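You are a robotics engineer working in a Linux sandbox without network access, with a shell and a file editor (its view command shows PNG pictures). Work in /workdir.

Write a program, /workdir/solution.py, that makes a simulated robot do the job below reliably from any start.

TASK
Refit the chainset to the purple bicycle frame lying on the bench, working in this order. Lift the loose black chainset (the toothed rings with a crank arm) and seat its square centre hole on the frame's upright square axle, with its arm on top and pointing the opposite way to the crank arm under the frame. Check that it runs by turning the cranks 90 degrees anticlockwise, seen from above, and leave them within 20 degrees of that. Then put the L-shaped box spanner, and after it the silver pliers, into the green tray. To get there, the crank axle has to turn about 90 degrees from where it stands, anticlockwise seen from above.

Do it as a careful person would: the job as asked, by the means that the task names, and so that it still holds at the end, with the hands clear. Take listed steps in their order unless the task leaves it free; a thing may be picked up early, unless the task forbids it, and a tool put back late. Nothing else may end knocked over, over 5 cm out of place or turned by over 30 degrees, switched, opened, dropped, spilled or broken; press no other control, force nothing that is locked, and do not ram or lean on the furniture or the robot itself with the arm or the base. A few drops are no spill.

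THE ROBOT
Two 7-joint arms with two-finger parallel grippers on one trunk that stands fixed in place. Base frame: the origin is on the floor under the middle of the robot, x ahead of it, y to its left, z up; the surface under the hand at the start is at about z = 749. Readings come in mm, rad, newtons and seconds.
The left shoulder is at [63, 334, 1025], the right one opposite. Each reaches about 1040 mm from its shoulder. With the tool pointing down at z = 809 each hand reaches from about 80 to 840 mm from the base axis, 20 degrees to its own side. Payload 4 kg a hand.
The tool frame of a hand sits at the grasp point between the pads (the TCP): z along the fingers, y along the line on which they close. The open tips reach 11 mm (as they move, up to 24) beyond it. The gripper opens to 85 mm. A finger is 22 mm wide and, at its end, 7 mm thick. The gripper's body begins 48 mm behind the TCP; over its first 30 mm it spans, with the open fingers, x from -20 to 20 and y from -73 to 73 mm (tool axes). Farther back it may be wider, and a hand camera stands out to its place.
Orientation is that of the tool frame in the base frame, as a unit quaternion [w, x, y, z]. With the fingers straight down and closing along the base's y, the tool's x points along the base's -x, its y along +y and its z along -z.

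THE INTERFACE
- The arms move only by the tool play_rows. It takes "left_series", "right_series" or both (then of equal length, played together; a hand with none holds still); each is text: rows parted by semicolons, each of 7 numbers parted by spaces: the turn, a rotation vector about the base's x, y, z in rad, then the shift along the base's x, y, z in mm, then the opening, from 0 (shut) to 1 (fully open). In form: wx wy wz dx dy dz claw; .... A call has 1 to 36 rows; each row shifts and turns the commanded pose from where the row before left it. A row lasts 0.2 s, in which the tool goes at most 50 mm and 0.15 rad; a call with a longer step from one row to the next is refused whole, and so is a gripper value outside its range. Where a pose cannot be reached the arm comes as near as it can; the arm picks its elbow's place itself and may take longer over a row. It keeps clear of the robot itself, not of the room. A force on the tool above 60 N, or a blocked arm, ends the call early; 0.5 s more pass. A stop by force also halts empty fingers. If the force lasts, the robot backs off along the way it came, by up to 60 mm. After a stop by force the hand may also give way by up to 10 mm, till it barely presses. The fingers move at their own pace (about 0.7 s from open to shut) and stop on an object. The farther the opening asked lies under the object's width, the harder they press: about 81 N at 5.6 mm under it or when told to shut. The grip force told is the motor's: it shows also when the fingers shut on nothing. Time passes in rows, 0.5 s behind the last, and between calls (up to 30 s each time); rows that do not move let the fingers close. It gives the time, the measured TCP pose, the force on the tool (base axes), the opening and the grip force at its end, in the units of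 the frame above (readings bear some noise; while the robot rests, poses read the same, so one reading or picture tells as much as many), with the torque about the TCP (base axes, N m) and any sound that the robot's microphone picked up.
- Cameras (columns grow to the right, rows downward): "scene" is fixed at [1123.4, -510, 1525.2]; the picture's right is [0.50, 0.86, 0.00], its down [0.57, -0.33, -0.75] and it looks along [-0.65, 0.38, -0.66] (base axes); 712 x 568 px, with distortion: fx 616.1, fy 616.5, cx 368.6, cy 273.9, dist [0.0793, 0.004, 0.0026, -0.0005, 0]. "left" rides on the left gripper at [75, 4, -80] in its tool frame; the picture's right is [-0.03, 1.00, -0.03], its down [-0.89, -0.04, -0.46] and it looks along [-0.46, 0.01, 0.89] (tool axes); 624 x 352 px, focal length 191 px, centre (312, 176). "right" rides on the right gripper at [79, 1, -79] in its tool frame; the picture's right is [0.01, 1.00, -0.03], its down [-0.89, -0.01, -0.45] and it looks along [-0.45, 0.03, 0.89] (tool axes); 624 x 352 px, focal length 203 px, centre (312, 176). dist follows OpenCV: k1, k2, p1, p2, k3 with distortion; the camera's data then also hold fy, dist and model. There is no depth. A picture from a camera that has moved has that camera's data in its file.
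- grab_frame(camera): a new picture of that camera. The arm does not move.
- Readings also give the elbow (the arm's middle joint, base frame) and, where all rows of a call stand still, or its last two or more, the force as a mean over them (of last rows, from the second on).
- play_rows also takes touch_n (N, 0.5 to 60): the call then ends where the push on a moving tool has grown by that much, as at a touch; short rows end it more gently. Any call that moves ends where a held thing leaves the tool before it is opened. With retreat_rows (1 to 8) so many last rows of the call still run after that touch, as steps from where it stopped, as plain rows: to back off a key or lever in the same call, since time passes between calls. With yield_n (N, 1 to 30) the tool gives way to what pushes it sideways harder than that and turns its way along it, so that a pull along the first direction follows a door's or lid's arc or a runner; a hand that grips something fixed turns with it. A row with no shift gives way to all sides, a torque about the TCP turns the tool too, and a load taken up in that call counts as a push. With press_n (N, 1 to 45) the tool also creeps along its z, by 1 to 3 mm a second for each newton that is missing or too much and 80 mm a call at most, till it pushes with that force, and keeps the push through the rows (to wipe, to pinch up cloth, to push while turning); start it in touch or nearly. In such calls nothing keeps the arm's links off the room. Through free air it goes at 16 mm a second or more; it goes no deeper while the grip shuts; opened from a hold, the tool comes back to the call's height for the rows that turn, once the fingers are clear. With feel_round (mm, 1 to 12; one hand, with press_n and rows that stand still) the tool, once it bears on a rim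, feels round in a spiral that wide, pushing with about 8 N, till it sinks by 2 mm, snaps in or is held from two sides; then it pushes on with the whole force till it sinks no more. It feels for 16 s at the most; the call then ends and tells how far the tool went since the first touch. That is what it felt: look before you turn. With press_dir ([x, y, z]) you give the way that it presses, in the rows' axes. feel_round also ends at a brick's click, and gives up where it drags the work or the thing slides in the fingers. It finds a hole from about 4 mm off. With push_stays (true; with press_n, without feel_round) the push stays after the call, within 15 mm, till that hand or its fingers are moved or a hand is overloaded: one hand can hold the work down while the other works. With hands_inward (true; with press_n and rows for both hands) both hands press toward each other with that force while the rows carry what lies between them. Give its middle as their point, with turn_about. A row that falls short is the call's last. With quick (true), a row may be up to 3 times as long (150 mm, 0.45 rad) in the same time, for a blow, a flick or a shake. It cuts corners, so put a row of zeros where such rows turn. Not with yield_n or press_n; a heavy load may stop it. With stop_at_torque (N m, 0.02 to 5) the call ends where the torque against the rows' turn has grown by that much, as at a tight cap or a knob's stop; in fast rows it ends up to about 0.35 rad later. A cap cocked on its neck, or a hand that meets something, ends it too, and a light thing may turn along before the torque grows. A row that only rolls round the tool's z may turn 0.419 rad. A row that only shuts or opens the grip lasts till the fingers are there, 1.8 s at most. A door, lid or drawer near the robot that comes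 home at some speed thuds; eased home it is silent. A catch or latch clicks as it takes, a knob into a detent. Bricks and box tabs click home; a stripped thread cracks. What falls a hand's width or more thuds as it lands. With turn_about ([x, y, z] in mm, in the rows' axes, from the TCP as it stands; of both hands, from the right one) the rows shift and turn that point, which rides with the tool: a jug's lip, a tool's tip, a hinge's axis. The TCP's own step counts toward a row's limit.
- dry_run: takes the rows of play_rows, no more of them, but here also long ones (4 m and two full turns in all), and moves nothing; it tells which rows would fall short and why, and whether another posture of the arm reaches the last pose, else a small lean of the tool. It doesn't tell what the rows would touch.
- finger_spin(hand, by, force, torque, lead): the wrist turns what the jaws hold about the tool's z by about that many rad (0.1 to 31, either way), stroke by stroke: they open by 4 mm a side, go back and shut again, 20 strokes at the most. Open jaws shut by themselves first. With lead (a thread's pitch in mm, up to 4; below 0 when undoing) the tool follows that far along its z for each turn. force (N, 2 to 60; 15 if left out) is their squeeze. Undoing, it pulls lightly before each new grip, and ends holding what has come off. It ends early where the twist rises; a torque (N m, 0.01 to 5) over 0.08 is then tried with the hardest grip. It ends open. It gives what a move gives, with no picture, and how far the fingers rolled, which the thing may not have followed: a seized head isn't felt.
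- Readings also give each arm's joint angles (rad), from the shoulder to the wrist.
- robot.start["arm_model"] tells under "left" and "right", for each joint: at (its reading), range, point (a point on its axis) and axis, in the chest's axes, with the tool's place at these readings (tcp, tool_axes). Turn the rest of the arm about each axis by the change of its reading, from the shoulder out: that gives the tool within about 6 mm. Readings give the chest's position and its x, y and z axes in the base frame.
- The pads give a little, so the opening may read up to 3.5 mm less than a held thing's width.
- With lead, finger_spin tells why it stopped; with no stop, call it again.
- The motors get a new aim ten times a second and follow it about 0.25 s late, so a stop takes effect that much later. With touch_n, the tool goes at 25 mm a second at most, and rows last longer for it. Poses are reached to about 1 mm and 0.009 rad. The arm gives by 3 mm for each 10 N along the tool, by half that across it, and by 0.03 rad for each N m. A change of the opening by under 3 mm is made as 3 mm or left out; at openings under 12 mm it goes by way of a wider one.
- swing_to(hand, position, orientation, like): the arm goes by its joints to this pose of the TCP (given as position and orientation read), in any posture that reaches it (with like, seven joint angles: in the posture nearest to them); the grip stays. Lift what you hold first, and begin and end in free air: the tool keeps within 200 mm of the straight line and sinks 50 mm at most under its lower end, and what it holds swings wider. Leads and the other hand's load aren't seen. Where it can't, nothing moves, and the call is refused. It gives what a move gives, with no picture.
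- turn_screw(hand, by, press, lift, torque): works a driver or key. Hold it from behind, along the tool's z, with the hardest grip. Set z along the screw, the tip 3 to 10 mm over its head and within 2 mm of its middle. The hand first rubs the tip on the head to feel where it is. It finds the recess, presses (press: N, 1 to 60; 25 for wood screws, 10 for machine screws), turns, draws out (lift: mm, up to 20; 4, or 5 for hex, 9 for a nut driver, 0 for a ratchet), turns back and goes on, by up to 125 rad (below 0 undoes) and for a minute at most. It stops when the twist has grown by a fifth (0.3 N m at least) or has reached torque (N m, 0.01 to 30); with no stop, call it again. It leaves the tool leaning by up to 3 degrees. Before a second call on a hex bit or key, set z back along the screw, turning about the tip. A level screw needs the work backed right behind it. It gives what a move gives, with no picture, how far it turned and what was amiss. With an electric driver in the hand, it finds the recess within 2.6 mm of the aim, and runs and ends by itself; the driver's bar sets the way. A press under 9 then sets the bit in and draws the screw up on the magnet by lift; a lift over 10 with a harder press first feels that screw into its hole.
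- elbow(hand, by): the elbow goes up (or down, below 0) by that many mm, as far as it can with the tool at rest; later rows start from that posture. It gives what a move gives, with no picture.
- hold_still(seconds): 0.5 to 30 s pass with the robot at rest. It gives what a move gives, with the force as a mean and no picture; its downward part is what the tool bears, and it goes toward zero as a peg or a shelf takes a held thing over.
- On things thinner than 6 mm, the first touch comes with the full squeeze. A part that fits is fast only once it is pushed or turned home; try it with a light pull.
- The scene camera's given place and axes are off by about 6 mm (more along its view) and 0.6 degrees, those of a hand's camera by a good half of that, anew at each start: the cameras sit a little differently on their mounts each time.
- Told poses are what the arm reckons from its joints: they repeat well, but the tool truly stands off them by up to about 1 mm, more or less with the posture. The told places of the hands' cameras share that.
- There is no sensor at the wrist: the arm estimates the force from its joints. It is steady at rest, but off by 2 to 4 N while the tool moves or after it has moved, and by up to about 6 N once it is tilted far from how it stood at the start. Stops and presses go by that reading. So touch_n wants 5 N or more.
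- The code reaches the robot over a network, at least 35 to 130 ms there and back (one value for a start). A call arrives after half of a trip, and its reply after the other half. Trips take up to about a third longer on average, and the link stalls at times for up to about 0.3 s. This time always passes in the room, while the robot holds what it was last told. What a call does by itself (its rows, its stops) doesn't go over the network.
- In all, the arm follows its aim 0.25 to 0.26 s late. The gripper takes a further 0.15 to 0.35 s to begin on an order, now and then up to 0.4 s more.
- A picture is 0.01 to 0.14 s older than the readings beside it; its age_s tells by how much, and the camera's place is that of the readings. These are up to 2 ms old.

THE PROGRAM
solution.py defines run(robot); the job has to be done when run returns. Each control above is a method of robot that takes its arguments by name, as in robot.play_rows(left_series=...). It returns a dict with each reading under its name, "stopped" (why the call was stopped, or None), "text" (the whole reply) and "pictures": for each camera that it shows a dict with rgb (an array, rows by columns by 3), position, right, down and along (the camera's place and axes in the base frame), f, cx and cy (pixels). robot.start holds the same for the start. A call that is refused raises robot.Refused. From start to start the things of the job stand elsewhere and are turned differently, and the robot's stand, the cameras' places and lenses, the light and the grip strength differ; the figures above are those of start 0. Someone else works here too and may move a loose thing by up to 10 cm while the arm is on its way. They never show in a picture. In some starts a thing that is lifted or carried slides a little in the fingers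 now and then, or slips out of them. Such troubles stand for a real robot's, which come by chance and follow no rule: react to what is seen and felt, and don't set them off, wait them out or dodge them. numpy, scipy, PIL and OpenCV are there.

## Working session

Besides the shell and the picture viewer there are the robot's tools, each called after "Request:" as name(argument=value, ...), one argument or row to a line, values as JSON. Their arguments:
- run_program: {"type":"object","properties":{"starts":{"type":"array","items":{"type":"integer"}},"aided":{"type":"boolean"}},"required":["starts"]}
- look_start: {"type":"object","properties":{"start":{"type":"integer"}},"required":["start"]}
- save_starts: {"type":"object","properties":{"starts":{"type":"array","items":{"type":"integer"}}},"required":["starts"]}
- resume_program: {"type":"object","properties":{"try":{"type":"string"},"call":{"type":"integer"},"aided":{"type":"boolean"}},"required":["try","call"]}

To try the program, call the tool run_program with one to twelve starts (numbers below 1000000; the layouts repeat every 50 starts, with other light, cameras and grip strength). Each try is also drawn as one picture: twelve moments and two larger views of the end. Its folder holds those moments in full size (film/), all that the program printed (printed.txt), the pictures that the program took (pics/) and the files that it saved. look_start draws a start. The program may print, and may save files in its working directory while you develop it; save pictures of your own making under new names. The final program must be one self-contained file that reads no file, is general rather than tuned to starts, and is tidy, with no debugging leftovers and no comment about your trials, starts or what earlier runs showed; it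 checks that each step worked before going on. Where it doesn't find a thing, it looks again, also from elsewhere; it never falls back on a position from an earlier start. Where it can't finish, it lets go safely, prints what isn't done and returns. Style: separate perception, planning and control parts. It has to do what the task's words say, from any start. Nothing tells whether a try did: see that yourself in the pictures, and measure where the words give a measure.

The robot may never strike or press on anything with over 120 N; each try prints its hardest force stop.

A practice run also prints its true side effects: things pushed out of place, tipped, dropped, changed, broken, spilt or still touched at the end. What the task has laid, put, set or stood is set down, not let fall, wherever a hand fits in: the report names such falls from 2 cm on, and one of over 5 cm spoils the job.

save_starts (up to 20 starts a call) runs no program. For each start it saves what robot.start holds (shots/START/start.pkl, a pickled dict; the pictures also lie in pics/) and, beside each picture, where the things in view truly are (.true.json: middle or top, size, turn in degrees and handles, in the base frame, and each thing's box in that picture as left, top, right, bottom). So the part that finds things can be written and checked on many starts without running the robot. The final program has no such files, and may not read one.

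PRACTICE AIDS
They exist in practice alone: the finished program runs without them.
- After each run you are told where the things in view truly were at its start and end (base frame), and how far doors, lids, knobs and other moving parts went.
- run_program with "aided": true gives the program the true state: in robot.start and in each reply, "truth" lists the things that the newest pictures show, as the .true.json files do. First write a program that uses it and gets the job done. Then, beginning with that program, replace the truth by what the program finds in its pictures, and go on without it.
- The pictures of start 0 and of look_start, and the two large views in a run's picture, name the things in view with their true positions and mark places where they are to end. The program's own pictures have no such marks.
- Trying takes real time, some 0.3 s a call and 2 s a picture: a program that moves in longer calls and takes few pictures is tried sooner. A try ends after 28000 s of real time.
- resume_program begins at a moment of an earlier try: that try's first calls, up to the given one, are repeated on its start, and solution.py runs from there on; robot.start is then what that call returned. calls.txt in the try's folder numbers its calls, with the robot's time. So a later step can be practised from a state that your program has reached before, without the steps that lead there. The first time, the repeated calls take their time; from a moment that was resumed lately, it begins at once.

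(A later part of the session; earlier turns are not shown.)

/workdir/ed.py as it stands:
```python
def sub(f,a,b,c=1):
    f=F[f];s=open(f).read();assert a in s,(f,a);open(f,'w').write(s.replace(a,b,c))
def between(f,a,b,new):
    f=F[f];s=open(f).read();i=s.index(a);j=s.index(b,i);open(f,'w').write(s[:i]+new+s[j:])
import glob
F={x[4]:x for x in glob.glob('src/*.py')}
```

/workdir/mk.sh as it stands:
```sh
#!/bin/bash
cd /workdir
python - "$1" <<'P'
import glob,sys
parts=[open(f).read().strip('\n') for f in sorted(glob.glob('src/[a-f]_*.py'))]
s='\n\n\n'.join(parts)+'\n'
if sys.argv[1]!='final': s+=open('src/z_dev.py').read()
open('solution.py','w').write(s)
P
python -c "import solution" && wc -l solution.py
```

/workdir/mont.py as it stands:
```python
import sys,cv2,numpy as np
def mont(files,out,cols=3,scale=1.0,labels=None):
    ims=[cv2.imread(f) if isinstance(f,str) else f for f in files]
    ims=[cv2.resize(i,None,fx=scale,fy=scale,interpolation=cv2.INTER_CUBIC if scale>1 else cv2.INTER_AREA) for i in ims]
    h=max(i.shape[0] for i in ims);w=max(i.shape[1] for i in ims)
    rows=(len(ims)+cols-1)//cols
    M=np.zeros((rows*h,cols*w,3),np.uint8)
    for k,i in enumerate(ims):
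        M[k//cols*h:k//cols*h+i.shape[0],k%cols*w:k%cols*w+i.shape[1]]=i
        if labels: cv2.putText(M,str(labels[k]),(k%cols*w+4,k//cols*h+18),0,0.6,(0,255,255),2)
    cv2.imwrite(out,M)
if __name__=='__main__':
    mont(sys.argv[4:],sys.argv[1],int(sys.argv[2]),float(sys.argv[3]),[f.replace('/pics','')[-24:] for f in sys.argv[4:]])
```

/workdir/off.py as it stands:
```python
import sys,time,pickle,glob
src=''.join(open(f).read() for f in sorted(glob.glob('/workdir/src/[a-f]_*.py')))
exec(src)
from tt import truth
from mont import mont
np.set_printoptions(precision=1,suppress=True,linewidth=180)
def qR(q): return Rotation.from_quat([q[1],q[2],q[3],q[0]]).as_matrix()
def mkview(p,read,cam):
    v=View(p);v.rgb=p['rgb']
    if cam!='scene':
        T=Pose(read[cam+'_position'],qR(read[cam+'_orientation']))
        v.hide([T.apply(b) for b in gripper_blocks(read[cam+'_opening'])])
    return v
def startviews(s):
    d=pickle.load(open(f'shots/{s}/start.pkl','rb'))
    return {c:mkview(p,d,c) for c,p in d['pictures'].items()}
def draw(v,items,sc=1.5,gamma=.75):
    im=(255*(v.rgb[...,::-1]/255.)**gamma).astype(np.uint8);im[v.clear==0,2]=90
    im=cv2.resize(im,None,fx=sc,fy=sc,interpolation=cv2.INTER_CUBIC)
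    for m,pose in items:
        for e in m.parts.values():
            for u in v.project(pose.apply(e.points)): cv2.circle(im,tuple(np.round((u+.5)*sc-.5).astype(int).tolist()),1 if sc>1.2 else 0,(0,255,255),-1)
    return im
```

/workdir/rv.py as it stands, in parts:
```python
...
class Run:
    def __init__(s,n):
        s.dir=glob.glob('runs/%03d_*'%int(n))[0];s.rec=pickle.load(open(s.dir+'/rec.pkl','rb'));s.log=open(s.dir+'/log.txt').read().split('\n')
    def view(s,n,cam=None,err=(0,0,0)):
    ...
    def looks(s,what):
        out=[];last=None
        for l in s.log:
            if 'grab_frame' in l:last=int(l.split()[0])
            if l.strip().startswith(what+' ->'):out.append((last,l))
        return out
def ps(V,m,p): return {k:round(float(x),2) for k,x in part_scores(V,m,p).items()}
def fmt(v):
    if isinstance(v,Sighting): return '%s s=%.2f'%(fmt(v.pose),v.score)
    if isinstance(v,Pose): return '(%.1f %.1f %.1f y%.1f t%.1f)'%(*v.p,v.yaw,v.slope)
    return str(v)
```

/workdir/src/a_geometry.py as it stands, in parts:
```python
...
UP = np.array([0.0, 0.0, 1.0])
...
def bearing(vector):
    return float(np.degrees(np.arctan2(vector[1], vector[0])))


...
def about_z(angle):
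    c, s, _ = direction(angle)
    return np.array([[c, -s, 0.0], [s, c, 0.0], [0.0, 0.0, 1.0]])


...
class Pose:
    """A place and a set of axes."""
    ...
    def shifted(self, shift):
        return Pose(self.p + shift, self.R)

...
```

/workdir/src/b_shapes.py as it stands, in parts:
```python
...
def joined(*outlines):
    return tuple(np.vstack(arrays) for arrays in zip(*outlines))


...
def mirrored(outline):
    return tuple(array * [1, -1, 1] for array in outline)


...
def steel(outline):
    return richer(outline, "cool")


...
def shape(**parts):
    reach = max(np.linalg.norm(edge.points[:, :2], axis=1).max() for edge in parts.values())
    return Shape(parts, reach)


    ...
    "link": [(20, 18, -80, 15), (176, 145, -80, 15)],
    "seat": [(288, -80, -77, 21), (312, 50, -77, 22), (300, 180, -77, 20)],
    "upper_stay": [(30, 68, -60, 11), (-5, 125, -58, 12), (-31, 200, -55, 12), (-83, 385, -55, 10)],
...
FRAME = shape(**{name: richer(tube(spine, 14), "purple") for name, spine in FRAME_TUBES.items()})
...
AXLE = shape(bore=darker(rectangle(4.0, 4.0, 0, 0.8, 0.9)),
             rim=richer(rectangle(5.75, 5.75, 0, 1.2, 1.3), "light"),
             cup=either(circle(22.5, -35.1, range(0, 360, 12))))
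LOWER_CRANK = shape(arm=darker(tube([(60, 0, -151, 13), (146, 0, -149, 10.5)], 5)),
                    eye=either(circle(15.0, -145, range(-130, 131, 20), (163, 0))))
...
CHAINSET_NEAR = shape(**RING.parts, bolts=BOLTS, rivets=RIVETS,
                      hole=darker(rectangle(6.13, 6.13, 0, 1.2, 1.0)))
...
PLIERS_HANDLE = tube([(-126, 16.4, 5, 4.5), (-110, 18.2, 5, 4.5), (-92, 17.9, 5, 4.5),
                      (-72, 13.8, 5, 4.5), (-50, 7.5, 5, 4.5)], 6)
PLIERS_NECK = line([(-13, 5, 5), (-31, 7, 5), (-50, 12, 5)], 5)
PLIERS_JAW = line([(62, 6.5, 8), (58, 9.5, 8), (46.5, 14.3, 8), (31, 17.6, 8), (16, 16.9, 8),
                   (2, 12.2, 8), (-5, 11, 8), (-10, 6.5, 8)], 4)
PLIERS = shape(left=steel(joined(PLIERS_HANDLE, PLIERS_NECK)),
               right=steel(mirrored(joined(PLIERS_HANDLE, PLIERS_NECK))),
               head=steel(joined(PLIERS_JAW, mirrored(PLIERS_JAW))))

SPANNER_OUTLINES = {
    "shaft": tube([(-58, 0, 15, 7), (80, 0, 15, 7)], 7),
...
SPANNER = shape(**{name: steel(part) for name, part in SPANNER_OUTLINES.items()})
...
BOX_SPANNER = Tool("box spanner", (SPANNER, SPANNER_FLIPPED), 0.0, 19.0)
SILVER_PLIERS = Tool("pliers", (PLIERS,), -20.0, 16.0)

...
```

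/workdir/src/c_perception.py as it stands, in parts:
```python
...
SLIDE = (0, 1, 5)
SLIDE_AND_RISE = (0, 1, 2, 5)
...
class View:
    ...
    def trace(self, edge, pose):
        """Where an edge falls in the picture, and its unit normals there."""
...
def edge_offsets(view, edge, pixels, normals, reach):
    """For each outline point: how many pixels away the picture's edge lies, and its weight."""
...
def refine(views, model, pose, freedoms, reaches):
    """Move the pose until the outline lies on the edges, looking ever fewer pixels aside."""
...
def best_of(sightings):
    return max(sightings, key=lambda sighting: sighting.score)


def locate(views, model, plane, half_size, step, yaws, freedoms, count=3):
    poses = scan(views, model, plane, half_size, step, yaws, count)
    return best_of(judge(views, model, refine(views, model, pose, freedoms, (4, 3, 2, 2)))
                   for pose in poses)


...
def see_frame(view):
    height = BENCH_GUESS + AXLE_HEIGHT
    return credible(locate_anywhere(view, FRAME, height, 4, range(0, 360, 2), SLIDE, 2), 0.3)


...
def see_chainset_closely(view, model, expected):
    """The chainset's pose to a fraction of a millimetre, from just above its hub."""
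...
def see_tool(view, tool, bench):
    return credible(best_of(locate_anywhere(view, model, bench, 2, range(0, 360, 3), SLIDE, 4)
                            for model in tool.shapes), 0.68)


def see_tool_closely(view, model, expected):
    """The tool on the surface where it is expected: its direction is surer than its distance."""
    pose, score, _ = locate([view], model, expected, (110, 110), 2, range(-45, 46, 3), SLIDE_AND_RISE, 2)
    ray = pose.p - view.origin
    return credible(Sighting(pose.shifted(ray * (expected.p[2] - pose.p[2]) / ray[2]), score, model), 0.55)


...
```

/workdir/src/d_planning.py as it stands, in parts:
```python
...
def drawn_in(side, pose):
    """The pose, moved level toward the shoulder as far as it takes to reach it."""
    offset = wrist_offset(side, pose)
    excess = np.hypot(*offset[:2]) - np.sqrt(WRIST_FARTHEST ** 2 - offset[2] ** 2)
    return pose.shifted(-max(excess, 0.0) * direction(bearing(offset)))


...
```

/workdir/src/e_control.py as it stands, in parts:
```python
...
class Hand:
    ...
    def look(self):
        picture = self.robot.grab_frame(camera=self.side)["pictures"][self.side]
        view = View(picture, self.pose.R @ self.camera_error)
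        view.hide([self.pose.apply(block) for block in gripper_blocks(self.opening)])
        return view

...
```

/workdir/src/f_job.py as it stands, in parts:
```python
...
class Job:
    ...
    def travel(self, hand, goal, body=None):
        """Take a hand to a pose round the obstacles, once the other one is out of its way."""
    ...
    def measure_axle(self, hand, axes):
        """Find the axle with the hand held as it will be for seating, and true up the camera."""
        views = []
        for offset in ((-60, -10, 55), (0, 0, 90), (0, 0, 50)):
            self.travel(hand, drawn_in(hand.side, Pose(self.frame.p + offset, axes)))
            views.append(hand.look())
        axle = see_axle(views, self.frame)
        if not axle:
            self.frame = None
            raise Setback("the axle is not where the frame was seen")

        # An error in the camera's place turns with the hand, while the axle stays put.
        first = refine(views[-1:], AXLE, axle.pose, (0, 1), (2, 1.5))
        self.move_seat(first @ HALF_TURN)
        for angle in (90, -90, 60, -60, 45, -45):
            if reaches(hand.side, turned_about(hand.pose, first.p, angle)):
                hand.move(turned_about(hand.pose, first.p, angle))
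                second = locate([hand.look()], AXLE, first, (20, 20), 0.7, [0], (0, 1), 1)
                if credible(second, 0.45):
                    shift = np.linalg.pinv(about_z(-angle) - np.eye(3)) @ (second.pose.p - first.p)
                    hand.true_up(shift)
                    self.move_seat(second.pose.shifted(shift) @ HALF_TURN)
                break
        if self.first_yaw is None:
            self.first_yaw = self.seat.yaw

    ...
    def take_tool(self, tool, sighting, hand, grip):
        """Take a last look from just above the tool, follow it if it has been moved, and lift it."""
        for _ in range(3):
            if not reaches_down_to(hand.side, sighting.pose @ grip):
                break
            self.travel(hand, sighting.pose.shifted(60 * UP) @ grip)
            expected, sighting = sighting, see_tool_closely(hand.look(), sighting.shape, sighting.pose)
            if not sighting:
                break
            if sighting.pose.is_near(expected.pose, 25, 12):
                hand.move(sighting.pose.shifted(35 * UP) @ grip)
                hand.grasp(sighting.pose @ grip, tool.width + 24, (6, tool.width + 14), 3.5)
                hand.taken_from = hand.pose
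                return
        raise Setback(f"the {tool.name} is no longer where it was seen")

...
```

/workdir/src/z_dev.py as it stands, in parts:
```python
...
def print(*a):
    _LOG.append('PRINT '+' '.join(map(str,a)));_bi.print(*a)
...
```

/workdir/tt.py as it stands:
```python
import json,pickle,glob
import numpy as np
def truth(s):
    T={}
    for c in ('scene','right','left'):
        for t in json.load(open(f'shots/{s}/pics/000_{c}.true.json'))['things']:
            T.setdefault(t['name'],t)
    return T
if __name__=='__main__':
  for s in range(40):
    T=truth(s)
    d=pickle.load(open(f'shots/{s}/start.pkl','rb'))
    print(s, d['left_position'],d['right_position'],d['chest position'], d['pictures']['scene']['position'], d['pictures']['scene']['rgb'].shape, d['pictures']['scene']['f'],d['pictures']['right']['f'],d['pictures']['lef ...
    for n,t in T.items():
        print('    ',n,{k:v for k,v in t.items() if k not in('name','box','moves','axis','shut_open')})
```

```bash
cd /workdir && head -22 runs/010_start3/log.txt | cut -c1-170; echo; sed -n 1,175p runs/010_start1/log.txt | grep -v grab_frame | sed 's/ q\[[^]]*\]//; s/play_ //; s/stopped in row/stop/' | cut -c1-150
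```

```text
1 t2 play_ r n7  (386.3 -249.1 1174.3 y51.6 t0.3) op85.2 F[0.0, 0.2, -0.7] q[128, -5, 111, 81, 4, 97, 36]  
2 t5 play_ l n8  (426.8 168.4 1105.4 y-30.9 t0.2) op85.2 F[-1.7, 1.8, 1.4] q[74, 22, 76, 83, -21, 91, 31]  
3 t13 swing r n1  (500.0 -559.8 1150.2 y-0.1 t0.2) op85.2 F[1.0, 0.6, -0.4] q[-25, 27, 5, 53, -3, 101, 29]  
PRINT Done: getting the arms ready
4 t16 play_ l n13  (599.8 239.7 1129.9 y-90.1 t27.0) op85.2 F[-2.3, -0.7, 1.2] q[15, 37, 47, 53, -52, 107, 105]  
5 grab_frame {'camera': 'left'}
    see_frame -> (736.1 95.7 939.0 y0.1 t0.0) s=0.52  0.4s
6 t19 play_ l n9  (569.8 -60.1 1099.9 y-75.2 t26.9) op85.2 F[-1.6, 0.8, 2.1] q[52, 37, 50, 60, -52, 82, 66]  
7 grab_frame {'camera': 'left'}
    see_chainset -> (680.1 -188.4 832.5 y80.1 t0.5) s=0.86  1.2s
    plan_hub_grip -> [right (-12.1 5.6 14.3 y-25.0 t58.0)]  0.0s
8 t24 play_ l n17  (499.7 560.2 1149.9 y0.1 t0.4) op85.2 F[-1.3, 0.9, 0.5] q[3, 36, 72, 54, -36, 109, 52]  
9 t29 play_ r n21  (675.7 85.0 993.8 y63.2 t58.1) op85.2 F[0.6, 0.6, -0.4] q[-5, 50, -46, 84, -31, 13, 76]  
10 grab_frame {'camera': 'right'}
11 t30 play_ r n4  (736.3 95.4 1028.9 y63.3 t58.1) op85.2 F[0.8, 0.1, -0.4] q[2, 51, -36, 67, -28, 27, 68]  
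12 grab_frame {'camera': 'right'}
13 t31 play_ r n3  (735.7 95.9 989.1 y63.3 t58.1) op85.2 F[1.0, -0.4, 0.0] q[1, 54, -39, 70, -28, 22, 72]  
14 grab_frame {'camera': 'right'}
    rejected (737.1 94.8 936.0 y0.9 t0.0) s=0.36
    see_axle -> None  1.5s
PRINT Setback: the axle is not where the frame was seen
15 t38 play_ r n21  (500.4 -560.4 1150.0 y-0.2 t0.1) op85.2 F[0.2, 0.3, 0.0] q[-24, 27, 7, 53, -3, 101, 30]  

1 t3 r n8  (421.3 -184.3 1121.5 y29.5 t0.2) op85.1 F[-0.7, 0.0, -0.5]  
2 t6 l n9  (396.2 232.9 1172.7 y-17.2 t0.2) op85.1 F[-2.5, 0.4, -0.6]  
3 t12 swing r n1  (499.7 -560.5 1150.6 y-0.2 t0.3) op85.1 F[-0.1, 0.9, -0.7]  
PRINT Done: getting the arms ready
4 t15 l n15  (600.3 240.8 1130.0 y-90.2 t27.2) op85.1 F[-2.1, -0.4, -1.2]  
    see_frame -> (706.5 171.1 939.0 y2.0 t0.0) s=0.41  0.4s
6 t18 l n9  (570.0 -60.4 1100.0 y-75.1 t26.8) op85.1 F[-1.7, 0.8, -2.6]  
    see_chainset -> (640.7 -106.7 834.9 y91.1 t0.7) s=0.96  1.2s
    plan_hub_grip -> [left (7.8 3.6 16.6 y-155.0 t46.0)]  0.0s
8 t22 l n10  (646.3 160.6 993.7 y-64.8 t46.3) op85.1 F[-3.2, -0.5, -0.7]  
10 t24 l n4  (707.3 171.4 1029.0 y-64.8 t45.9) op85.1 F[-3.0, 0.9, 0.8]  
12 t25 l n3  (706.0 171.6 989.1 y-65.3 t46.0) op85.1 F[0.1, -0.3, -1.3]  
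    see_axle -> (703.5 177.9 946.9 y-88.9 t0.0) s=0.89  1.5s
14 t30 l n13  (709.1 179.9 990.2 y24.8 t46.1) op85.1 F[-0.5, 1.1, -0.6]  
16 t34 l n19  (637.3 -99.0 895.8 y-63.3 t46.4) op85.1 F[-1.9, -0.2, -1.6]  
    see_chainset_closely -> (641.9 -103.2 834.6 y90.3 t0.6) s=0.85  0.5s
18 t36 l n2  (638.6 -94.8 881.0 y-64.2 t46.5) op85.1 F[-1.4, 1.0, -0.1]  
19 t38 l n2  (638.6 -94.8 881.0 y-64.2 t46.5) op53.2 F[-1.4, 0.9, 0.0]  
20 t41 l n27 {'touch_n': 6} (638.3 -95.5 851.9 y-64.4 t46.4) op53.2 F[-1.3, 0.5, 0.4] stop 14 (left hand): the force on t 
21 t42 l n1  (637.5 -95.8 853.2 y-64.5 t46.4) op53.2 F[-1.5, -0.1, 1.5]  
22 t44 l n2  (638.3 -94.9 854.0 y-64.3 t46.3) op36.3 F[-0.9, -0.1, 1.0]  
23 t49 l n21  (698.3 189.0 1028.0 y-63.9 t45.8) op36.3 F[-2.3, -0.7, -8.7]  
24 t50 l n2  (697.9 189.9 1023.9 y-63.9 t45.8) op36.3 F[-2.0, 0.5, -9.9]  
    see_chainset_closely -> (701.6 182.5 1007.8 y91.3 t0.4) s=0.73  2.3s
26 t53 l n2  (698.6 188.3 1014.7 y-63.8 t45.7) op36.3 F[-0.2, 0.0, -8.5]  
    see_chainset_closely -> (702.0 181.3 998.4 y90.8 t0.3) s=0.77  0.5s
28 t55 l n2  (698.7 188.6 1006.1 y-63.8 t45.8) op36.3 F[-2.3, 1.1, -9.2]  
    see_chainset_closely -> (702.3 182.0 989.7 y91.3 t0.4) s=0.82  0.5s
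30 t56 l n2  (699.1 188.8 1001.4 y-63.8 t45.3) op36.3 F[-2.5, 0.6, -9.5]  
31 t60 l n16 {'touch_n': 8} (698.5 189.2 966.0 y-63.4 t45.6) op36.3 F[-0.2, 0.7, -6.1] stop 16 (left hand): the force on t 
32 t64 l n15 {'press_n': 44} (698.3 189.6 964.2 y-63.9 t47.2) op36.3 F[-11.2, 3.7, 35.5]  snap
33 t66 l n10 {'press_n': 6} (698.5 189.2 964.5 y-63.8 t45.8) op36.3 F[0.0, -1.8, -2.4]  
    see_chainset_closely -> (702.4 182.1 948.2 y90.5 t0.6) s=0.86  0.1s
NOTE seated snap [ 0.3  0.2 -1.6]
PRINT Done: seating the chainset
35 t72 l n25  (694.8 177.8 964.4 y29.3 t45.1) op36.3 F[-0.8, -0.3, -7.5]  
36 t74 l n2  (695.1 177.9 963.9 y29.0 t45.7) op52.4 F[-0.9, 1.0, -1.2]  
37 t75 l n5  (695.2 178.2 1054.1 y29.0 t45.7) op52.4 F[-1.7, -0.4, -0.1]  
38 t77 l n2  (695.2 178.1 1054.0 y29.0 t45.7) op85.1 F[-1.7, -0.5, -0.3]  
    see_chainset_closely -> (702.6 181.2 948.0 y-177.5 t0.2) s=0.76  0.5s
NOTE turned 91.41 [ 0.4 -0.7 -1.8]
PRINT Done: turning the cranks
40 t81 l n14  (498.9 560.0 1150.4 y0.0 t0.3) op85.1 F[-0.9, -0.8, -1.8]  
    see_tray -> (431.7 520.9 759.8 y106.0 t0.0) s=0.87  0.2s
    see_tool -> (362.2 -136.3 759.8 y-91.9 t0.0) s=0.86  0.9s
    plan_tray_place -> [15.37 (406.2 501.1 762.8 y-74.0 t0.0)]  0.4s
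    plan_tray_place -> [15.37 (406.2 501.1 762.8 y-74.0 t0.0)]  0.5s
    plan_tray_place -> [inf None]  0.0s
    plan_tray_place -> [inf None]  0.0s
43 t89 l n24  (364.1 -136.1 844.5 y-91.9 t0.4) op85.1 F[-0.7, 1.2, -0.7]  
    see_tool_closely -> (359.5 -142.2 759.8 y-91.0 t0.0) s=0.70  0.1s
45 t90 l n2  (359.3 -142.1 820.3 y-91.1 t0.3) op85.1 F[-0.2, 0.0, -0.6]  
46 t92 l n2  (359.3 -142.1 820.5 y-91.1 t0.4) op43.6 F[-0.3, 0.0, -0.8]  
47 t96 l n28 {'touch_n': 6} (359.2 -141.4 779.6 y-91.0 t0.2) op43.6 F[0.0, 0.8, -0.5] stop 17 (left hand): the force on t 
48 t96 l n1  (359.3 -142.3 783.6 y-91.0 t0.2) op43.6 F[0.0, 0.0, -2.5]  
49 t98 l n2  (359.4 -142.3 783.4 y-91.0 t0.1) op19.1 F[0.2, 0.0, -2.4]  
50 t104 l n27  (405.1 500.3 877.9 y-74.0 t0.2) op19.1 F[-0.5, 0.8, -3.0]  
    see_tray_again -> (427.7 514.9 759.8 y107.5 t0.0) s=0.62  0.0s
52 t105 l n3  (402.8 494.7 843.0 y-72.2 t0.2) op19.1 F[0.0, 0.9, -2.6]  
53 t110 l n32 {'touch_n': 8} (403.2 494.6 787.4 y-72.8 t0.4) op19.1 F[-2.6, 1.0, -2.0] stop 19 (left hand): the force on t 
54 t111 l n2  (403.1 494.5 787.4 y-72.8 t0.4) op34.8 F[-2.6, 1.1, -0.3]  
55 t112 l n4  (402.8 494.6 877.5 y-72.8 t0.4) op35.2 F[-0.7, 1.6, -0.1]  
56 t114 l n2  (402.9 494.6 877.6 y-72.8 t0.4) op85.1 F[-0.9, 1.6, -0.1]  
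    see_tool_closely -> (402.0 498.2 762.8 y-73.0 t0.0) s=0.76  0.1s
PRINT Done: putting the box spanner into the tray
58 t119 l n18  (499.8 560.0 1149.3 y0.0 t0.2) op85.1 F[-2.4, 0.1, -0.3]  
    see_tray -> (431.6 519.4 759.8 y106.1 t0.0) s=0.90  0.2s
    see_tool -> (375.3 -403.3 759.8 y-140.6 t0.0) s=0.88  0.5s
    plan_tray_place -> [7.20 (470.8 455.8 762.8 y-73.9 t0.0)]  0.1s
    plan_tray_place -> [5.70 (463.7 516.2 762.8 y106.1 t0.0)]  0.1s
    plan_tray_place -> [inf None]  0.0s
    plan_tray_place -> [inf None]  0.0s
61 t124 r n15  (452.3 -49.6 1080.0 y-0.2 t0.3) op85.1 F[-0.8, 0.4, 0.8]  
63 t128 r n15  (390.4 -390.9 845.3 y39.4 t0.4) op85.1 F[-0.9, 0.7, -0.8]  
    see_tool_closely -> (372.8 -402.6 759.8 y-140.7 t0.0) s=0.96  0.1s
65 t129 r n2  (388.3 -389.5 820.2 y39.4 t0.3) op85.1 F[-0.9, 0.8, -0.6]  
66 t130 r n2  (388.4 -389.6 820.4 y39.4 t0.3) op40.5 F[-0.9, 0.7, -0.6]  
67 t134 r n28 {'touch_n': 6} (388.8 -389.7 780.3 y39.3 t0.3) op40.5 F[-0.9, -0.5, 1.2] stop 15 (right hand): the force on  
68 t135 r n1  (388.4 -389.8 783.5 y39.3 t0.3) op40.5 F[-0.8, -0.8, -0.1]  
69 t136 r n2  (388.8 -389.7 783.7 y39.4 t0.4) op18.0 F[0.2, -1.3, 0.7]  
70 t141 r n19  (412.1 27.5 875.3 y89.8 t0.2) op18.0 F[-0.3, -0.3, -3.1]  
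71 t142 r n3  (412.4 27.2 839.9 y89.8 t0.4) op18.0 F[-0.6, -0.6, -2.8]  
72 t147 r n32 {'touch_n': 8} (413.0 27.9 783.7 y90.3 t0.2) op18.0 F[-0.9, -0.5, -1.7] stop 21 (right hand): the force on  
73 t148 r n2  (413.1 27.9 783.8 y90.3 t0.2) op33.7 F[-0.8, -0.5, 0.4]  
74 t150 r n4  (412.1 27.7 874.4 y90.3 t0.1) op33.7 F[-0.3, 1.2, 0.0]  
75 t151 r n2  (412.1 27.7 873.7 y90.3 t0.1) op85.1 F[-0.3, 0.8, 0.7]  
    rejected (411.8 7.7 759.8 y-89.6 t0.0) s=0.35
    see_tool_closely -> None  0.1s
77 t157 r n22  (500.5 -560.7 1150.1 y-0.3 t0.3) op85.1 F[0.0, -0.5, -0.3]  
    rejected (415.2 13.4 759.8 y-88.2 t0.0) s=0.58
    see_tool -> None  0.5s
79 t160 l n12  (499.7 150.4 1120.3 y-0.1 t0.3) op85.1 F[0.1, -0.1, -0.9]  
    rejected (421.9 425.8 759.8 y-80.6 t0.0) s=0.46
    see_tool -> None  0.4s
81 t164 l n12  (500.1 560.9 1149.8 y-0.1 t0.2) op85.1 F[-1.5, 0.7, -1.5]  
82 t167 r n11  (449.6 -250.1 1060.2 y-0.1 t0.1) op85.1 F[-0.8, -0.8, 0.1]  
    rejected (415.6 5.0 759.8 y-89.8 t0.0) s=0.38
    see_tool -> None  0.5s
84 t170 r n8  (620.9 -400.5 1079.9 y0.1 t19.8) op85.1 F[-1.7, 0.0, -0.2]  
    rejected (412.5 15.9 759.8 y-91.5 t0.0) s=0.51
    see_tool -> None  0.5s
86 t174 r n16  (398.9 -598.8 1059.9 y-89.8 t0.3) op85.1 F[-0.8, 0.1, -0.8]  
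    rejected (900.4 -454.0 759.8 y-89.8 t0.0) s=0.44
    see_tool -> None  0.5s
88 t180 r n25  (449.6 -99.5 1079.9 y89.8 t0.1) op85.1 F[-1.0, 0.1, 1.0]  
    see_tool -> (410.0 9.8 759.8 y-87.0 t0.0) s=0.85  0.5s
    plan_tray_place -> [7.20 (470.8 455.8 762.8 y-73.9 t0.0)]  0.1s
    plan_tray_place -> [5.70 (463.7 516.2 762.8 y106.1 t0.0)]  0.1s
    plan_tray_place -> [inf None]  0.0s
    plan_tray_place -> [inf None]  0.0s
90 t184 r n15  (500.0 -561.4 1149.9 y-0.1 t0.3) op85.1 F[0.1, -0.2, -0.2]  
91 t189 l n20  (408.6 30.6 844.9 y-86.7 t0.2) op85.1 F[-1.3, 1.6, -1.8]  
    rejected (414.0 5.3 759.8 y-90.0 t0.0) s=0.46
    see_tool_closely -> None  0.1s
PRINT Setback: the pliers is no longer where it was seen
93 t194 l n20  (499.6 560.3 1150.2 y-0.3 t0.2) op85.1 F[-2.1, 1.0, 0.0]  
    see_tray -> (431.8 520.2 759.8 y105.9 t0.0) s=0.87  0.2s
    rejected (222.7 -124.6 759.8 y100.1 t0.0) s=0.57
    see_tool -> None  0.5s
96 t198 l n12  (499.8 148.1 1120.9 y0.2 t0.2) op85.1 F[-1.7, 0.8, 0.0]  
    rejected (416.2 4.2 759.8 y-89.8 t0.0) s=0.47
    see_tool -> None  0.5s
98 t201 l n12  (499.6 561.3 1149.1 y0.1 t0.1) op85.1 F[-2.1, -1.0, -1.9]  
99 t204 r n10  (449.7 -249.8 1059.7 y-0.0 t0.4) op85.1 F[-0.4, 0.2, -0.1]  
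    rejected (210.1 211.5 759.8 y86.5 t0.0) s=0.41
    see_tool -> None  0.5s
101 t207 r n8  (620.1 -400.1 1080.8 y-0.0 t20.1) op85.1 F[-1.3, 0.2, -0.3]  
    rejected (412.0 16.3 759.8 y-91.7 t0.0) s=0.51
    see_tool -> None  0.5s
103 t211 r n16  (400.2 -600.4 1059.2 y-90.1 t0.2) op85.1 F[-1.3, 1.0, -0.2]  
    rejected (227.2 -500.9 759.8 y-14.3 t0.0) s=0.41
    see_tool -> None  0.5s
105 t217 r n25  (451.3 -98.9 1080.0 y90.0 t0.4) op85.1 F[-1.1, -0.4, -0.3]  
    see_tool -> (410.0 10.5 759.8 y-87.1 t0.0) s=0.90  0.5s
    plan_tray_place -> [7.20 (470.8 456.4 762.8 y-74.1 t0.0)]  0.1s
    plan_tray_place -> [6.24 (464.0 516.9 762.8 y105.9 t0.0)]  0.1s
    plan_tray_place -> [inf None]  0.0s
    plan_tray_place -> [inf None]  0.0s
107 t222 r n15  (500.3 -560.2 1150.0 y-0.0 t0.3) op85.1 F[-0.6, 0.5, -0.2]  
```

```bash
cd /workdir && python - <<'E'
s=open('rv.py').read().replace("def __init__(s,n):","def __init__(s,n,st='*'):").replace("'runs/%03d_*'%int(n)","'runs/%03d_start%s'%(int(n),st)");open('rv.py','w').write(s)
from rv import *
R=Run(10,3);n=R.looks('see_axle')[0][0];V=[R.view(k) for k in (n-4,n-2,n)]
f=see_frame(R.view(5)).pose
sq=best_of(locate(V, AXLE, f.shifted(rise * UP), (24, 24), 0.7, range(0, 90, 5),SLIDE_AND_RISE, 1) for rise in range(-30, 31, 6))
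cr=locate(V, LOWER_CRANK, sq.pose, (2, 2), 2, range(0, 360, 1), (5,), 1)
print(fmt(sq),ps(V,AXLE,sq.pose),fmt(cr),ps(V,LOWER_CRANK,cr.pose))
mont([draw(v,[(AXLE,sq.pose),(LOWER_CRANK,cr.pose)],2)[:,300:950] for v in V],'v/a.png',3)
E
```

```text
(737.1 94.8 936.0 y90.9 t0.0) s=0.53 {'bore': 0.85, 'rim': 0.33, 'cup': 0.83} (735.1 92.8 936.0 y-30.2 t0.0) s=0.36 {'arm': 0.53, 'eye': 0.29}
```

View /workdir/v/a.png

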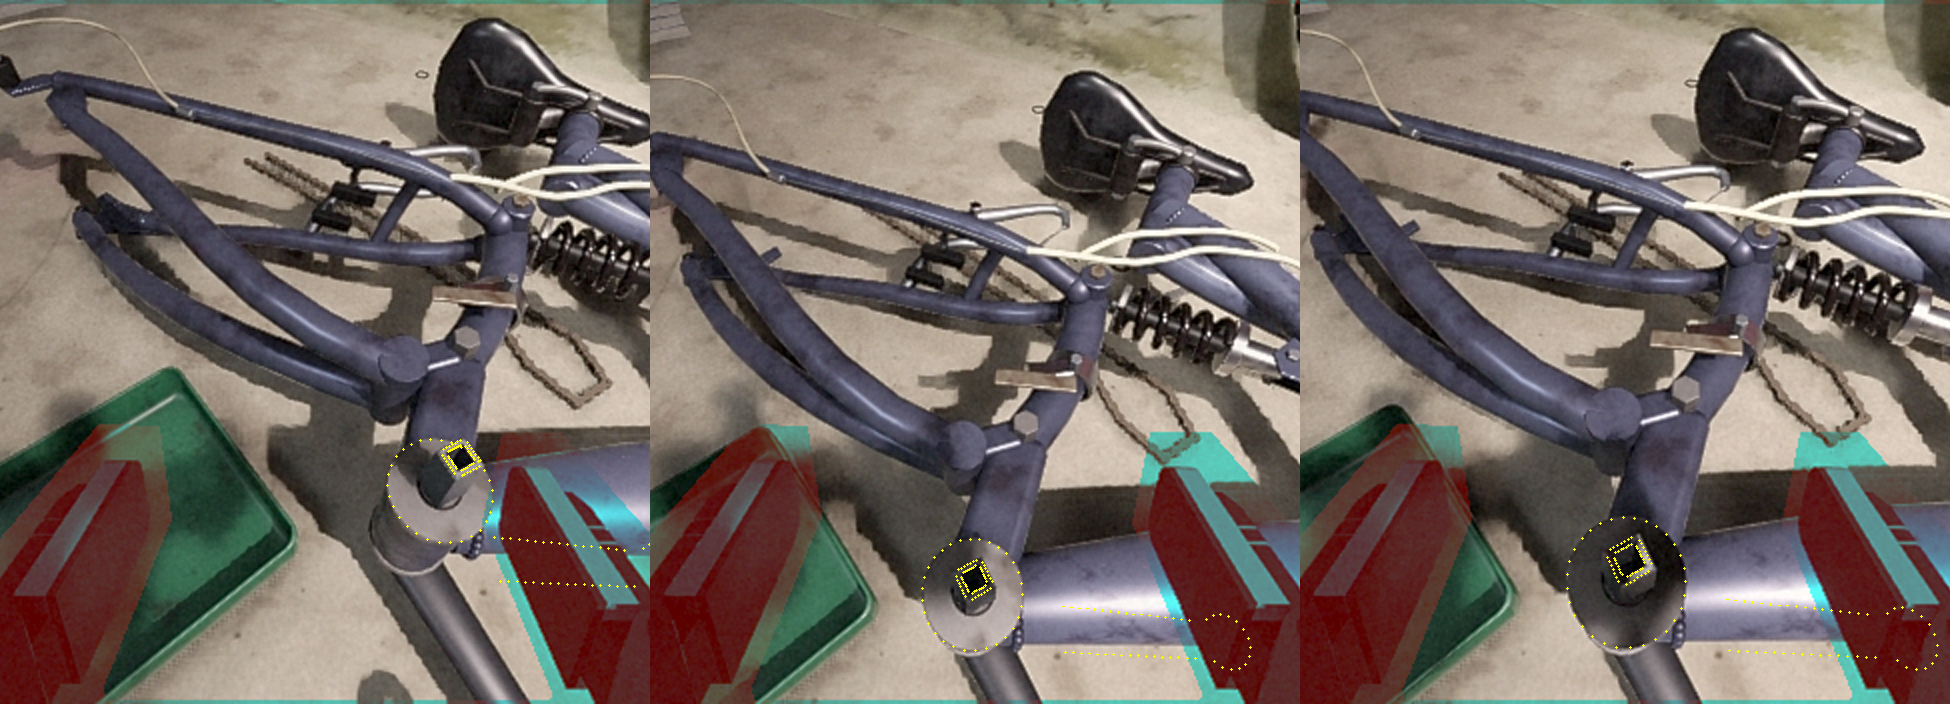

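```bash
cd /workdir && python - <<'E'
from rv import *
R=Run(10,1)
ims=[]
v=R.view(25);s=see_chainset_closely(v,CHAINSET_NEAR,Pose([701.6,182.5,1007.8],about_z(91)));print(fmt(s),ps([v],CHAINSET_NEAR,s.pose));ims.append(draw(v,[(CHAINSET_NEAR,s.pose)],1.5))
v=R.view(44);s=locate([v],SPANNER,Pose([362.2,-136.3,759.8],about_z(-92)),(30,30),2,range(-9,10,3),SLIDE_AND_RISE,2);print(fmt(s),ps([v],SPANNER,s.pose));ims.append(draw(v,[(SPANNER,s.pose)],1.5))
for k in (64,92):
    v=R.view(k);ims.append(draw(v,[],1.5))
mont(ims,'v/b.png',2)
E
```

```text
(703.0 178.6 1004.9 y91.3 t0.4) s=0.74 {'guard': 0.56, 'gap': 0.99, 'bolts': 0.96, 'rivets': 1.0, 'hole': 0.8}
(358.3 -142.5 755.8 y-91.7 t0.0) s=0.73 {'shaft': 0.68, 'socket': 0.76, 'bend': 0.7, 'leg': 0.89}
```

View /workdir/v/b.png

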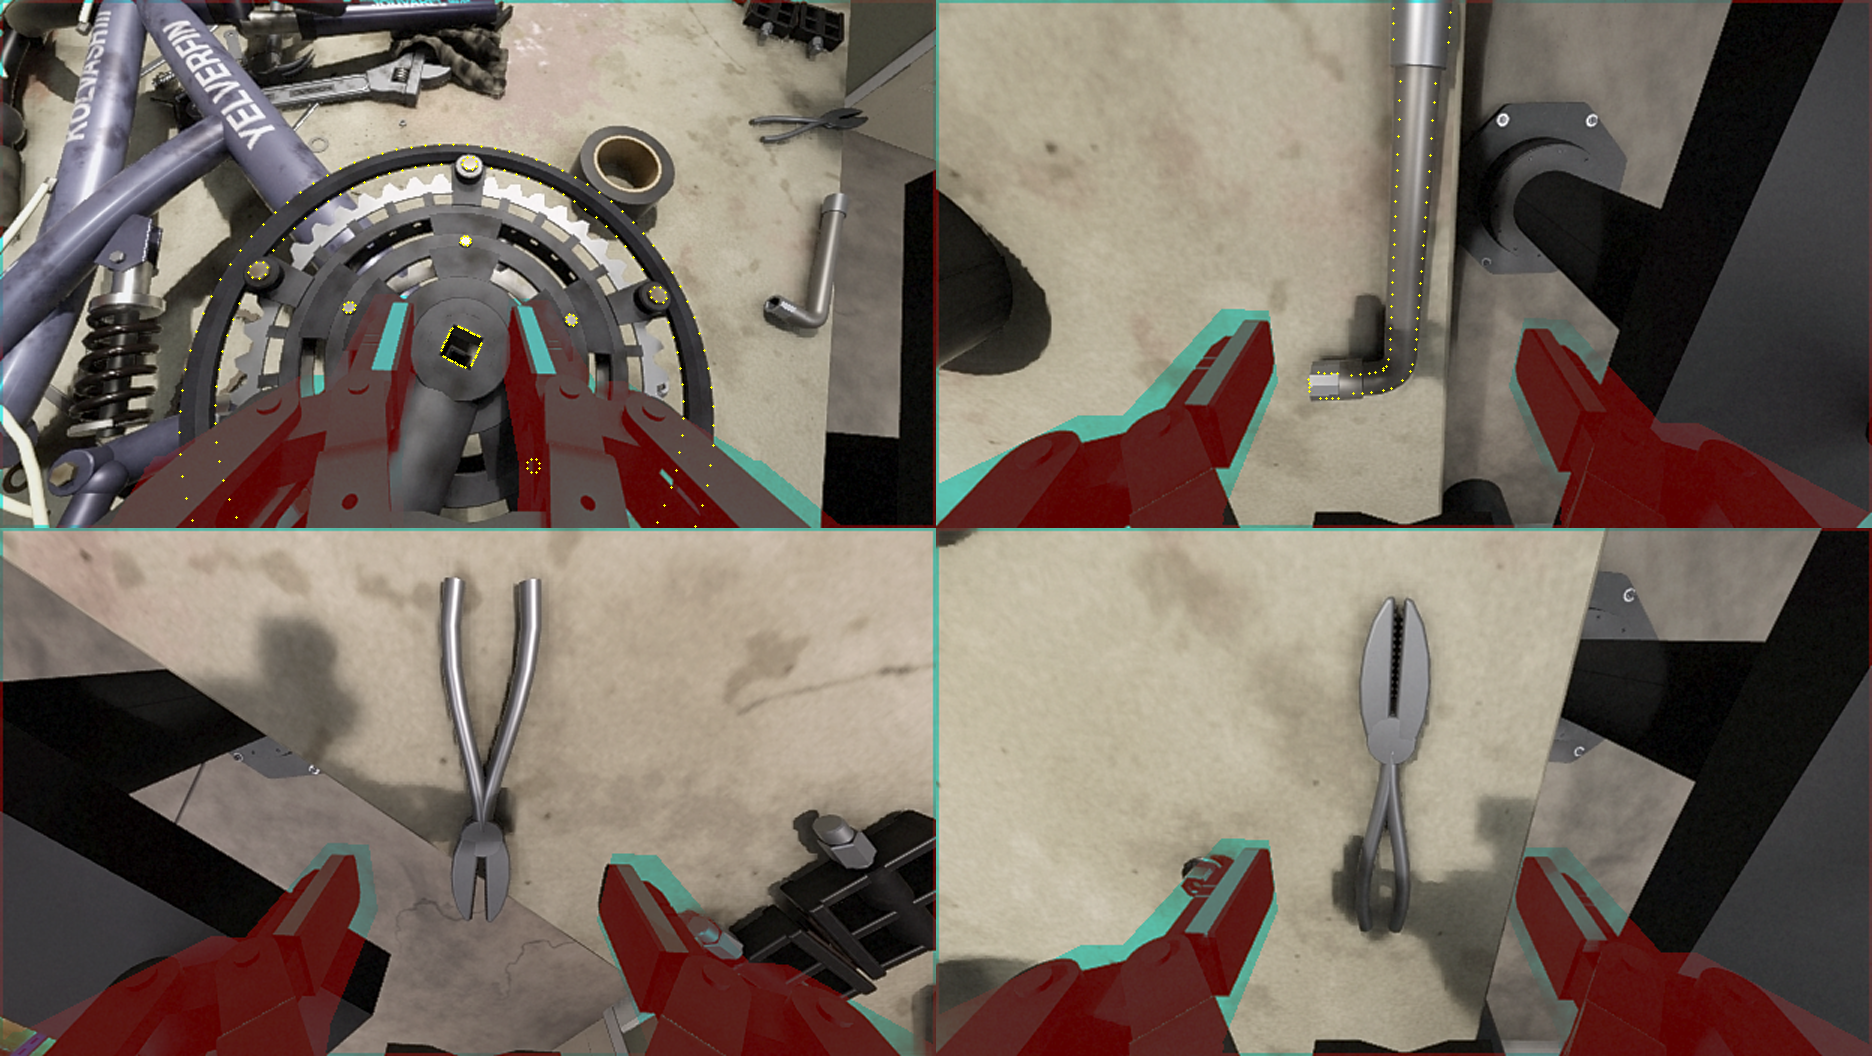

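```bash
cd /workdir && python - <<'E'
from ed import *
between('b','PLIERS = shape(left','SPANNER_OUTLINES','''PLIERS_PIVOT = np.array([3.0, 0.0, 0.0])


def pliers(opened):
    """The pliers with their joint opened by so many degrees more than in the outlines."""
    def swung(outline, angle):
        return (outline[0] - PLIERS_PIVOT) @ about_z(angle).T + PLIERS_PIVOT, outline[1] @ about_z(angle).T

    handle, jaw = swung(joined(PLIERS_HANDLE, PLIERS_NECK), -opened / 2), swung(PLIERS_JAW, opened / 2)
    return shape(left=steel(handle), right=steel(mirrored(handle)), head=steel(joined(jaw, mirrored(jaw))))


''')
sub('b','(PLIERS,), -20.0','tuple(pliers(opened) for opened in (0, -3, -6, 4, 10, 18)), -20.0')
between('c','def see_tool_closely','    ray =','''def see_tool_closely(view, tool, expected):
    """The tool on the surface where it is expected: its direction is surer than its distance."""
    pose, score, model = best_of(locate([view], model, expected, (110, 110), 2, range(-45, 46, 3), SLIDE_AND_RISE, 2)
                                 for model in tool.shapes)
''')
sub('f','see_tool_closely(hand.look(), sighting.shape,','see_tool_closely(hand.look(), tool,',2)
sub('f','''((-60, -10, 55), (0, 0, 90), (0, 0, 50)):
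            self.travel(hand, drawn_in(hand.side, Pose(self.frame.p + offset, axes)))''','''((-130, 0, 60), (-40, -40, 60), (0, 0, 45)):
            place = self.frame.p + about_z(bearing(axes[:, 0])) @ offset
            self.travel(hand, drawn_in(hand.side, Pose(place, axes)))''')
s=open('off.py').read();open('off.py','w').write(s+'PLIERS=SILVER_PLIERS.shapes[0]\n')
E
python - <<'E'
import os;os.chdir('/workdir')
from rv import *
R=Run(10,1)
for k in (64,76,92):
    v=R.view(k);ex=Pose([373,-402,759.8],about_z(-140)) if k==64 else Pose([411,8,759.8],about_z(-88))
    for m in SILVER_PLIERS.shapes[:4]:
        s=locate([v],m,ex,(30,30),2,range(-9,10,3),SLIDE_AND_RISE,2);print(k,fmt(s),ps([v],m,s.pose))
for k,l in R.looks('see_tool')[1:9]:
    t=time.time();print(k,fmt(see_tool(R.view(k),SILVER_PLIERS,759.8)),round(time.time()-t,1))
# frame parts
for st in (1,3):
    v=Run(10,st).view(5);s=see_frame(v);p=refine([v],FRAME,s.pose,SLIDE_AND_RISE,(4,3,2,2));print(fmt(s),fmt(p),ps([v],FRAME,p))
    for n in ('seat','link'):
        e=FRAME.parts[n];px,nn=v.trace(e,p);o,w=edge_offsets(v,e,px,nn,7);print(n,np.where(w>.5,o,np.nan).reshape(2,-1))
E
```

```text
64 (370.0 -404.9 753.6 y-140.7 t0.0) s=0.96 {'left': 0.96, 'right': 0.96, 'head': 0.96}
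64 (370.4 -404.8 760.1 y-141.6 t0.0) s=0.73 {'left': 0.95, 'right': 0.61, 'head': 0.87}
64 (372.9 -401.5 765.1 y-139.7 t0.0) s=0.37 {'left': 0.02, 'right': 0.87, 'head': 0.89}
64 (368.8 -405.0 749.9 y-139.2 t0.0) s=0.46 {'left': 0.96, 'right': 0.13, 'head': 0.96}
76 (410.4 0.3 744.2 y-85.7 t0.0) s=0.43 {'left': 0.94, 'right': 0.08, 'head': 0.96}
76 (411.1 2.1 747.8 y-86.7 t0.0) s=0.81 {'left': 0.94, 'right': 0.71, 'head': 0.96}
76 (411.3 3.8 755.0 y-87.7 t0.0) s=0.95 {'left': 0.94, 'right': 0.96, 'head': 0.96}
76 (412.4 -5.7 728.5 y-91.1 t0.0) s=0.44 {'left': 0.13, 'right': 0.96, 'head': 0.88}
92 (413.4 3.1 751.4 y-90.5 t0.0) s=0.44 {'left': 0.17, 'right': 0.91, 'head': 0.76}
92 (412.9 5.6 748.6 y-88.2 t0.0) s=0.68 {'left': 0.52, 'right': 0.86, 'head': 0.96}
92 (413.2 2.9 750.8 y-88.1 t0.0) s=0.85 {'left': 0.8, 'right': 0.9, 'head': 0.96}
92 (413.3 3.3 753.1 y-92.3 t0.0) s=0.28 {'left': -0.05, 'right': 0.89, 'head': 0.68}
60 (375.3 -403.3 759.8 y-140.6 t0.0) s=0.88 2.5
78 (414.3 6.6 759.8 y-87.0 t0.0) s=0.89 2.5
80 (418.8 4.0 759.8 y-87.3 t0.0) s=0.95 2.5
83 (415.3 5.2 759.8 y-86.5 t0.0) s=0.95 2.6
85 (414.5 7.2 759.8 y-87.1 t0.0) s=0.88 2.6
87 None 2.6
89 (410.2 4.2 759.8 y-87.3 t0.0) s=0.92 2.6
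95 (414.4 4.1 759.8 y-86.4 t0.0) s=0.91 2.6
(706.5 171.1 939.0 y2.0 t0.0) s=0.41 (699.0 175.5 945.1 y1.3 t0.0) {'down': 0.9, 'link': 0.48, 'seat': 0.61, 'upper_stay': 0.58}
seat [[-4.1 -2.5 -4.7 -3.8 -4.1 -2.4 -2.1 -1.7 -1.3  nan  0.4  1.   0.2 -0.1  nan -0.4  6.   1.   2.5]
 [ 1.3  2.9  1.6  1.3  1.8  1.8  5.6  3.3 -6.1 -0.5 -0.1  0.1  1.4  2.3 -0.9 -0.3  nan -0.1  nan]]
link [[ nan -2.6 -1.5 -0.   3.2  nan  3.8  2.6  nan  nan  1.3 -0.7  1.6  3.1]
 [-0.2 -1.8 -4.2 -1.2  nan  nan  nan  nan  nan  nan  1.5  0.9 -1.4 -1.3]]
(736.1 95.7 939.0 y0.1 t0.0) s=0.52 (733.0 97.5 944.6 y0.1 t0.0) {'down': 0.85, 'link': 0.49, 'seat': 0.51, 'upper_stay': 0.73}
seat [[-4.3 -4.  -4.2 -4.3 -4.5  nan -4.9 -2.2  nan -5.8 -0.9 -0.6 -1.3 -0.9  4.5 -0.6  3.5 -0.5  0.5]
 [-2.5 -1.8 -1.3 -0.2  0.2  0.1 -6.3  nan -3.9 -2.5 -1.9 -0.1  0.2 -1.6 -0.6 -1.2  nan -5.1  4.8]]
link [[-2.7 -2.9 -4.1 -3.3 -1.9  nan  1.9  nan  6.8 -1.9 -0.2 -0.6 -0.4 -1. ]
 [ 0.7 -4.3 -2.1  2.6 -6.1 -1.7 -0.3  nan  3.6  2.7  1.   0.3 -2.2 -0.3]]
```

```bash
cd /workdir && python - <<'E'
from ed import *
sub('c','range(0, 360, 2), SLIDE, 2), 0.3)','range(0, 360, 2), SLIDE_AND_RISE, 2), 0.3)')
sub('b','[(288, -80, -77, 21), (312, 50, -77, 22), (300, 180, -77, 20)]','[(286, -80, -77, 18), (310, 50, -77, 20), (301, 180, -77, 20)]')
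E
./mk.sh; cat > lg.sh <<'E'
#!/bin/bash
# lg.sh run start [from to]
sed -n "${3:-1},${4:-\$}p" runs/0*$1_start$2/log.txt | grep -v 'grab_frame\|plan_tray' | sed 's/ q\[[^]]*\]//; s/play_ //; s/stopped in row/stop/; s/(\(left\|right\) hand): //' | cut -c1-140
E
chmod +x lg.sh
```

```text
1383 solution.py
```

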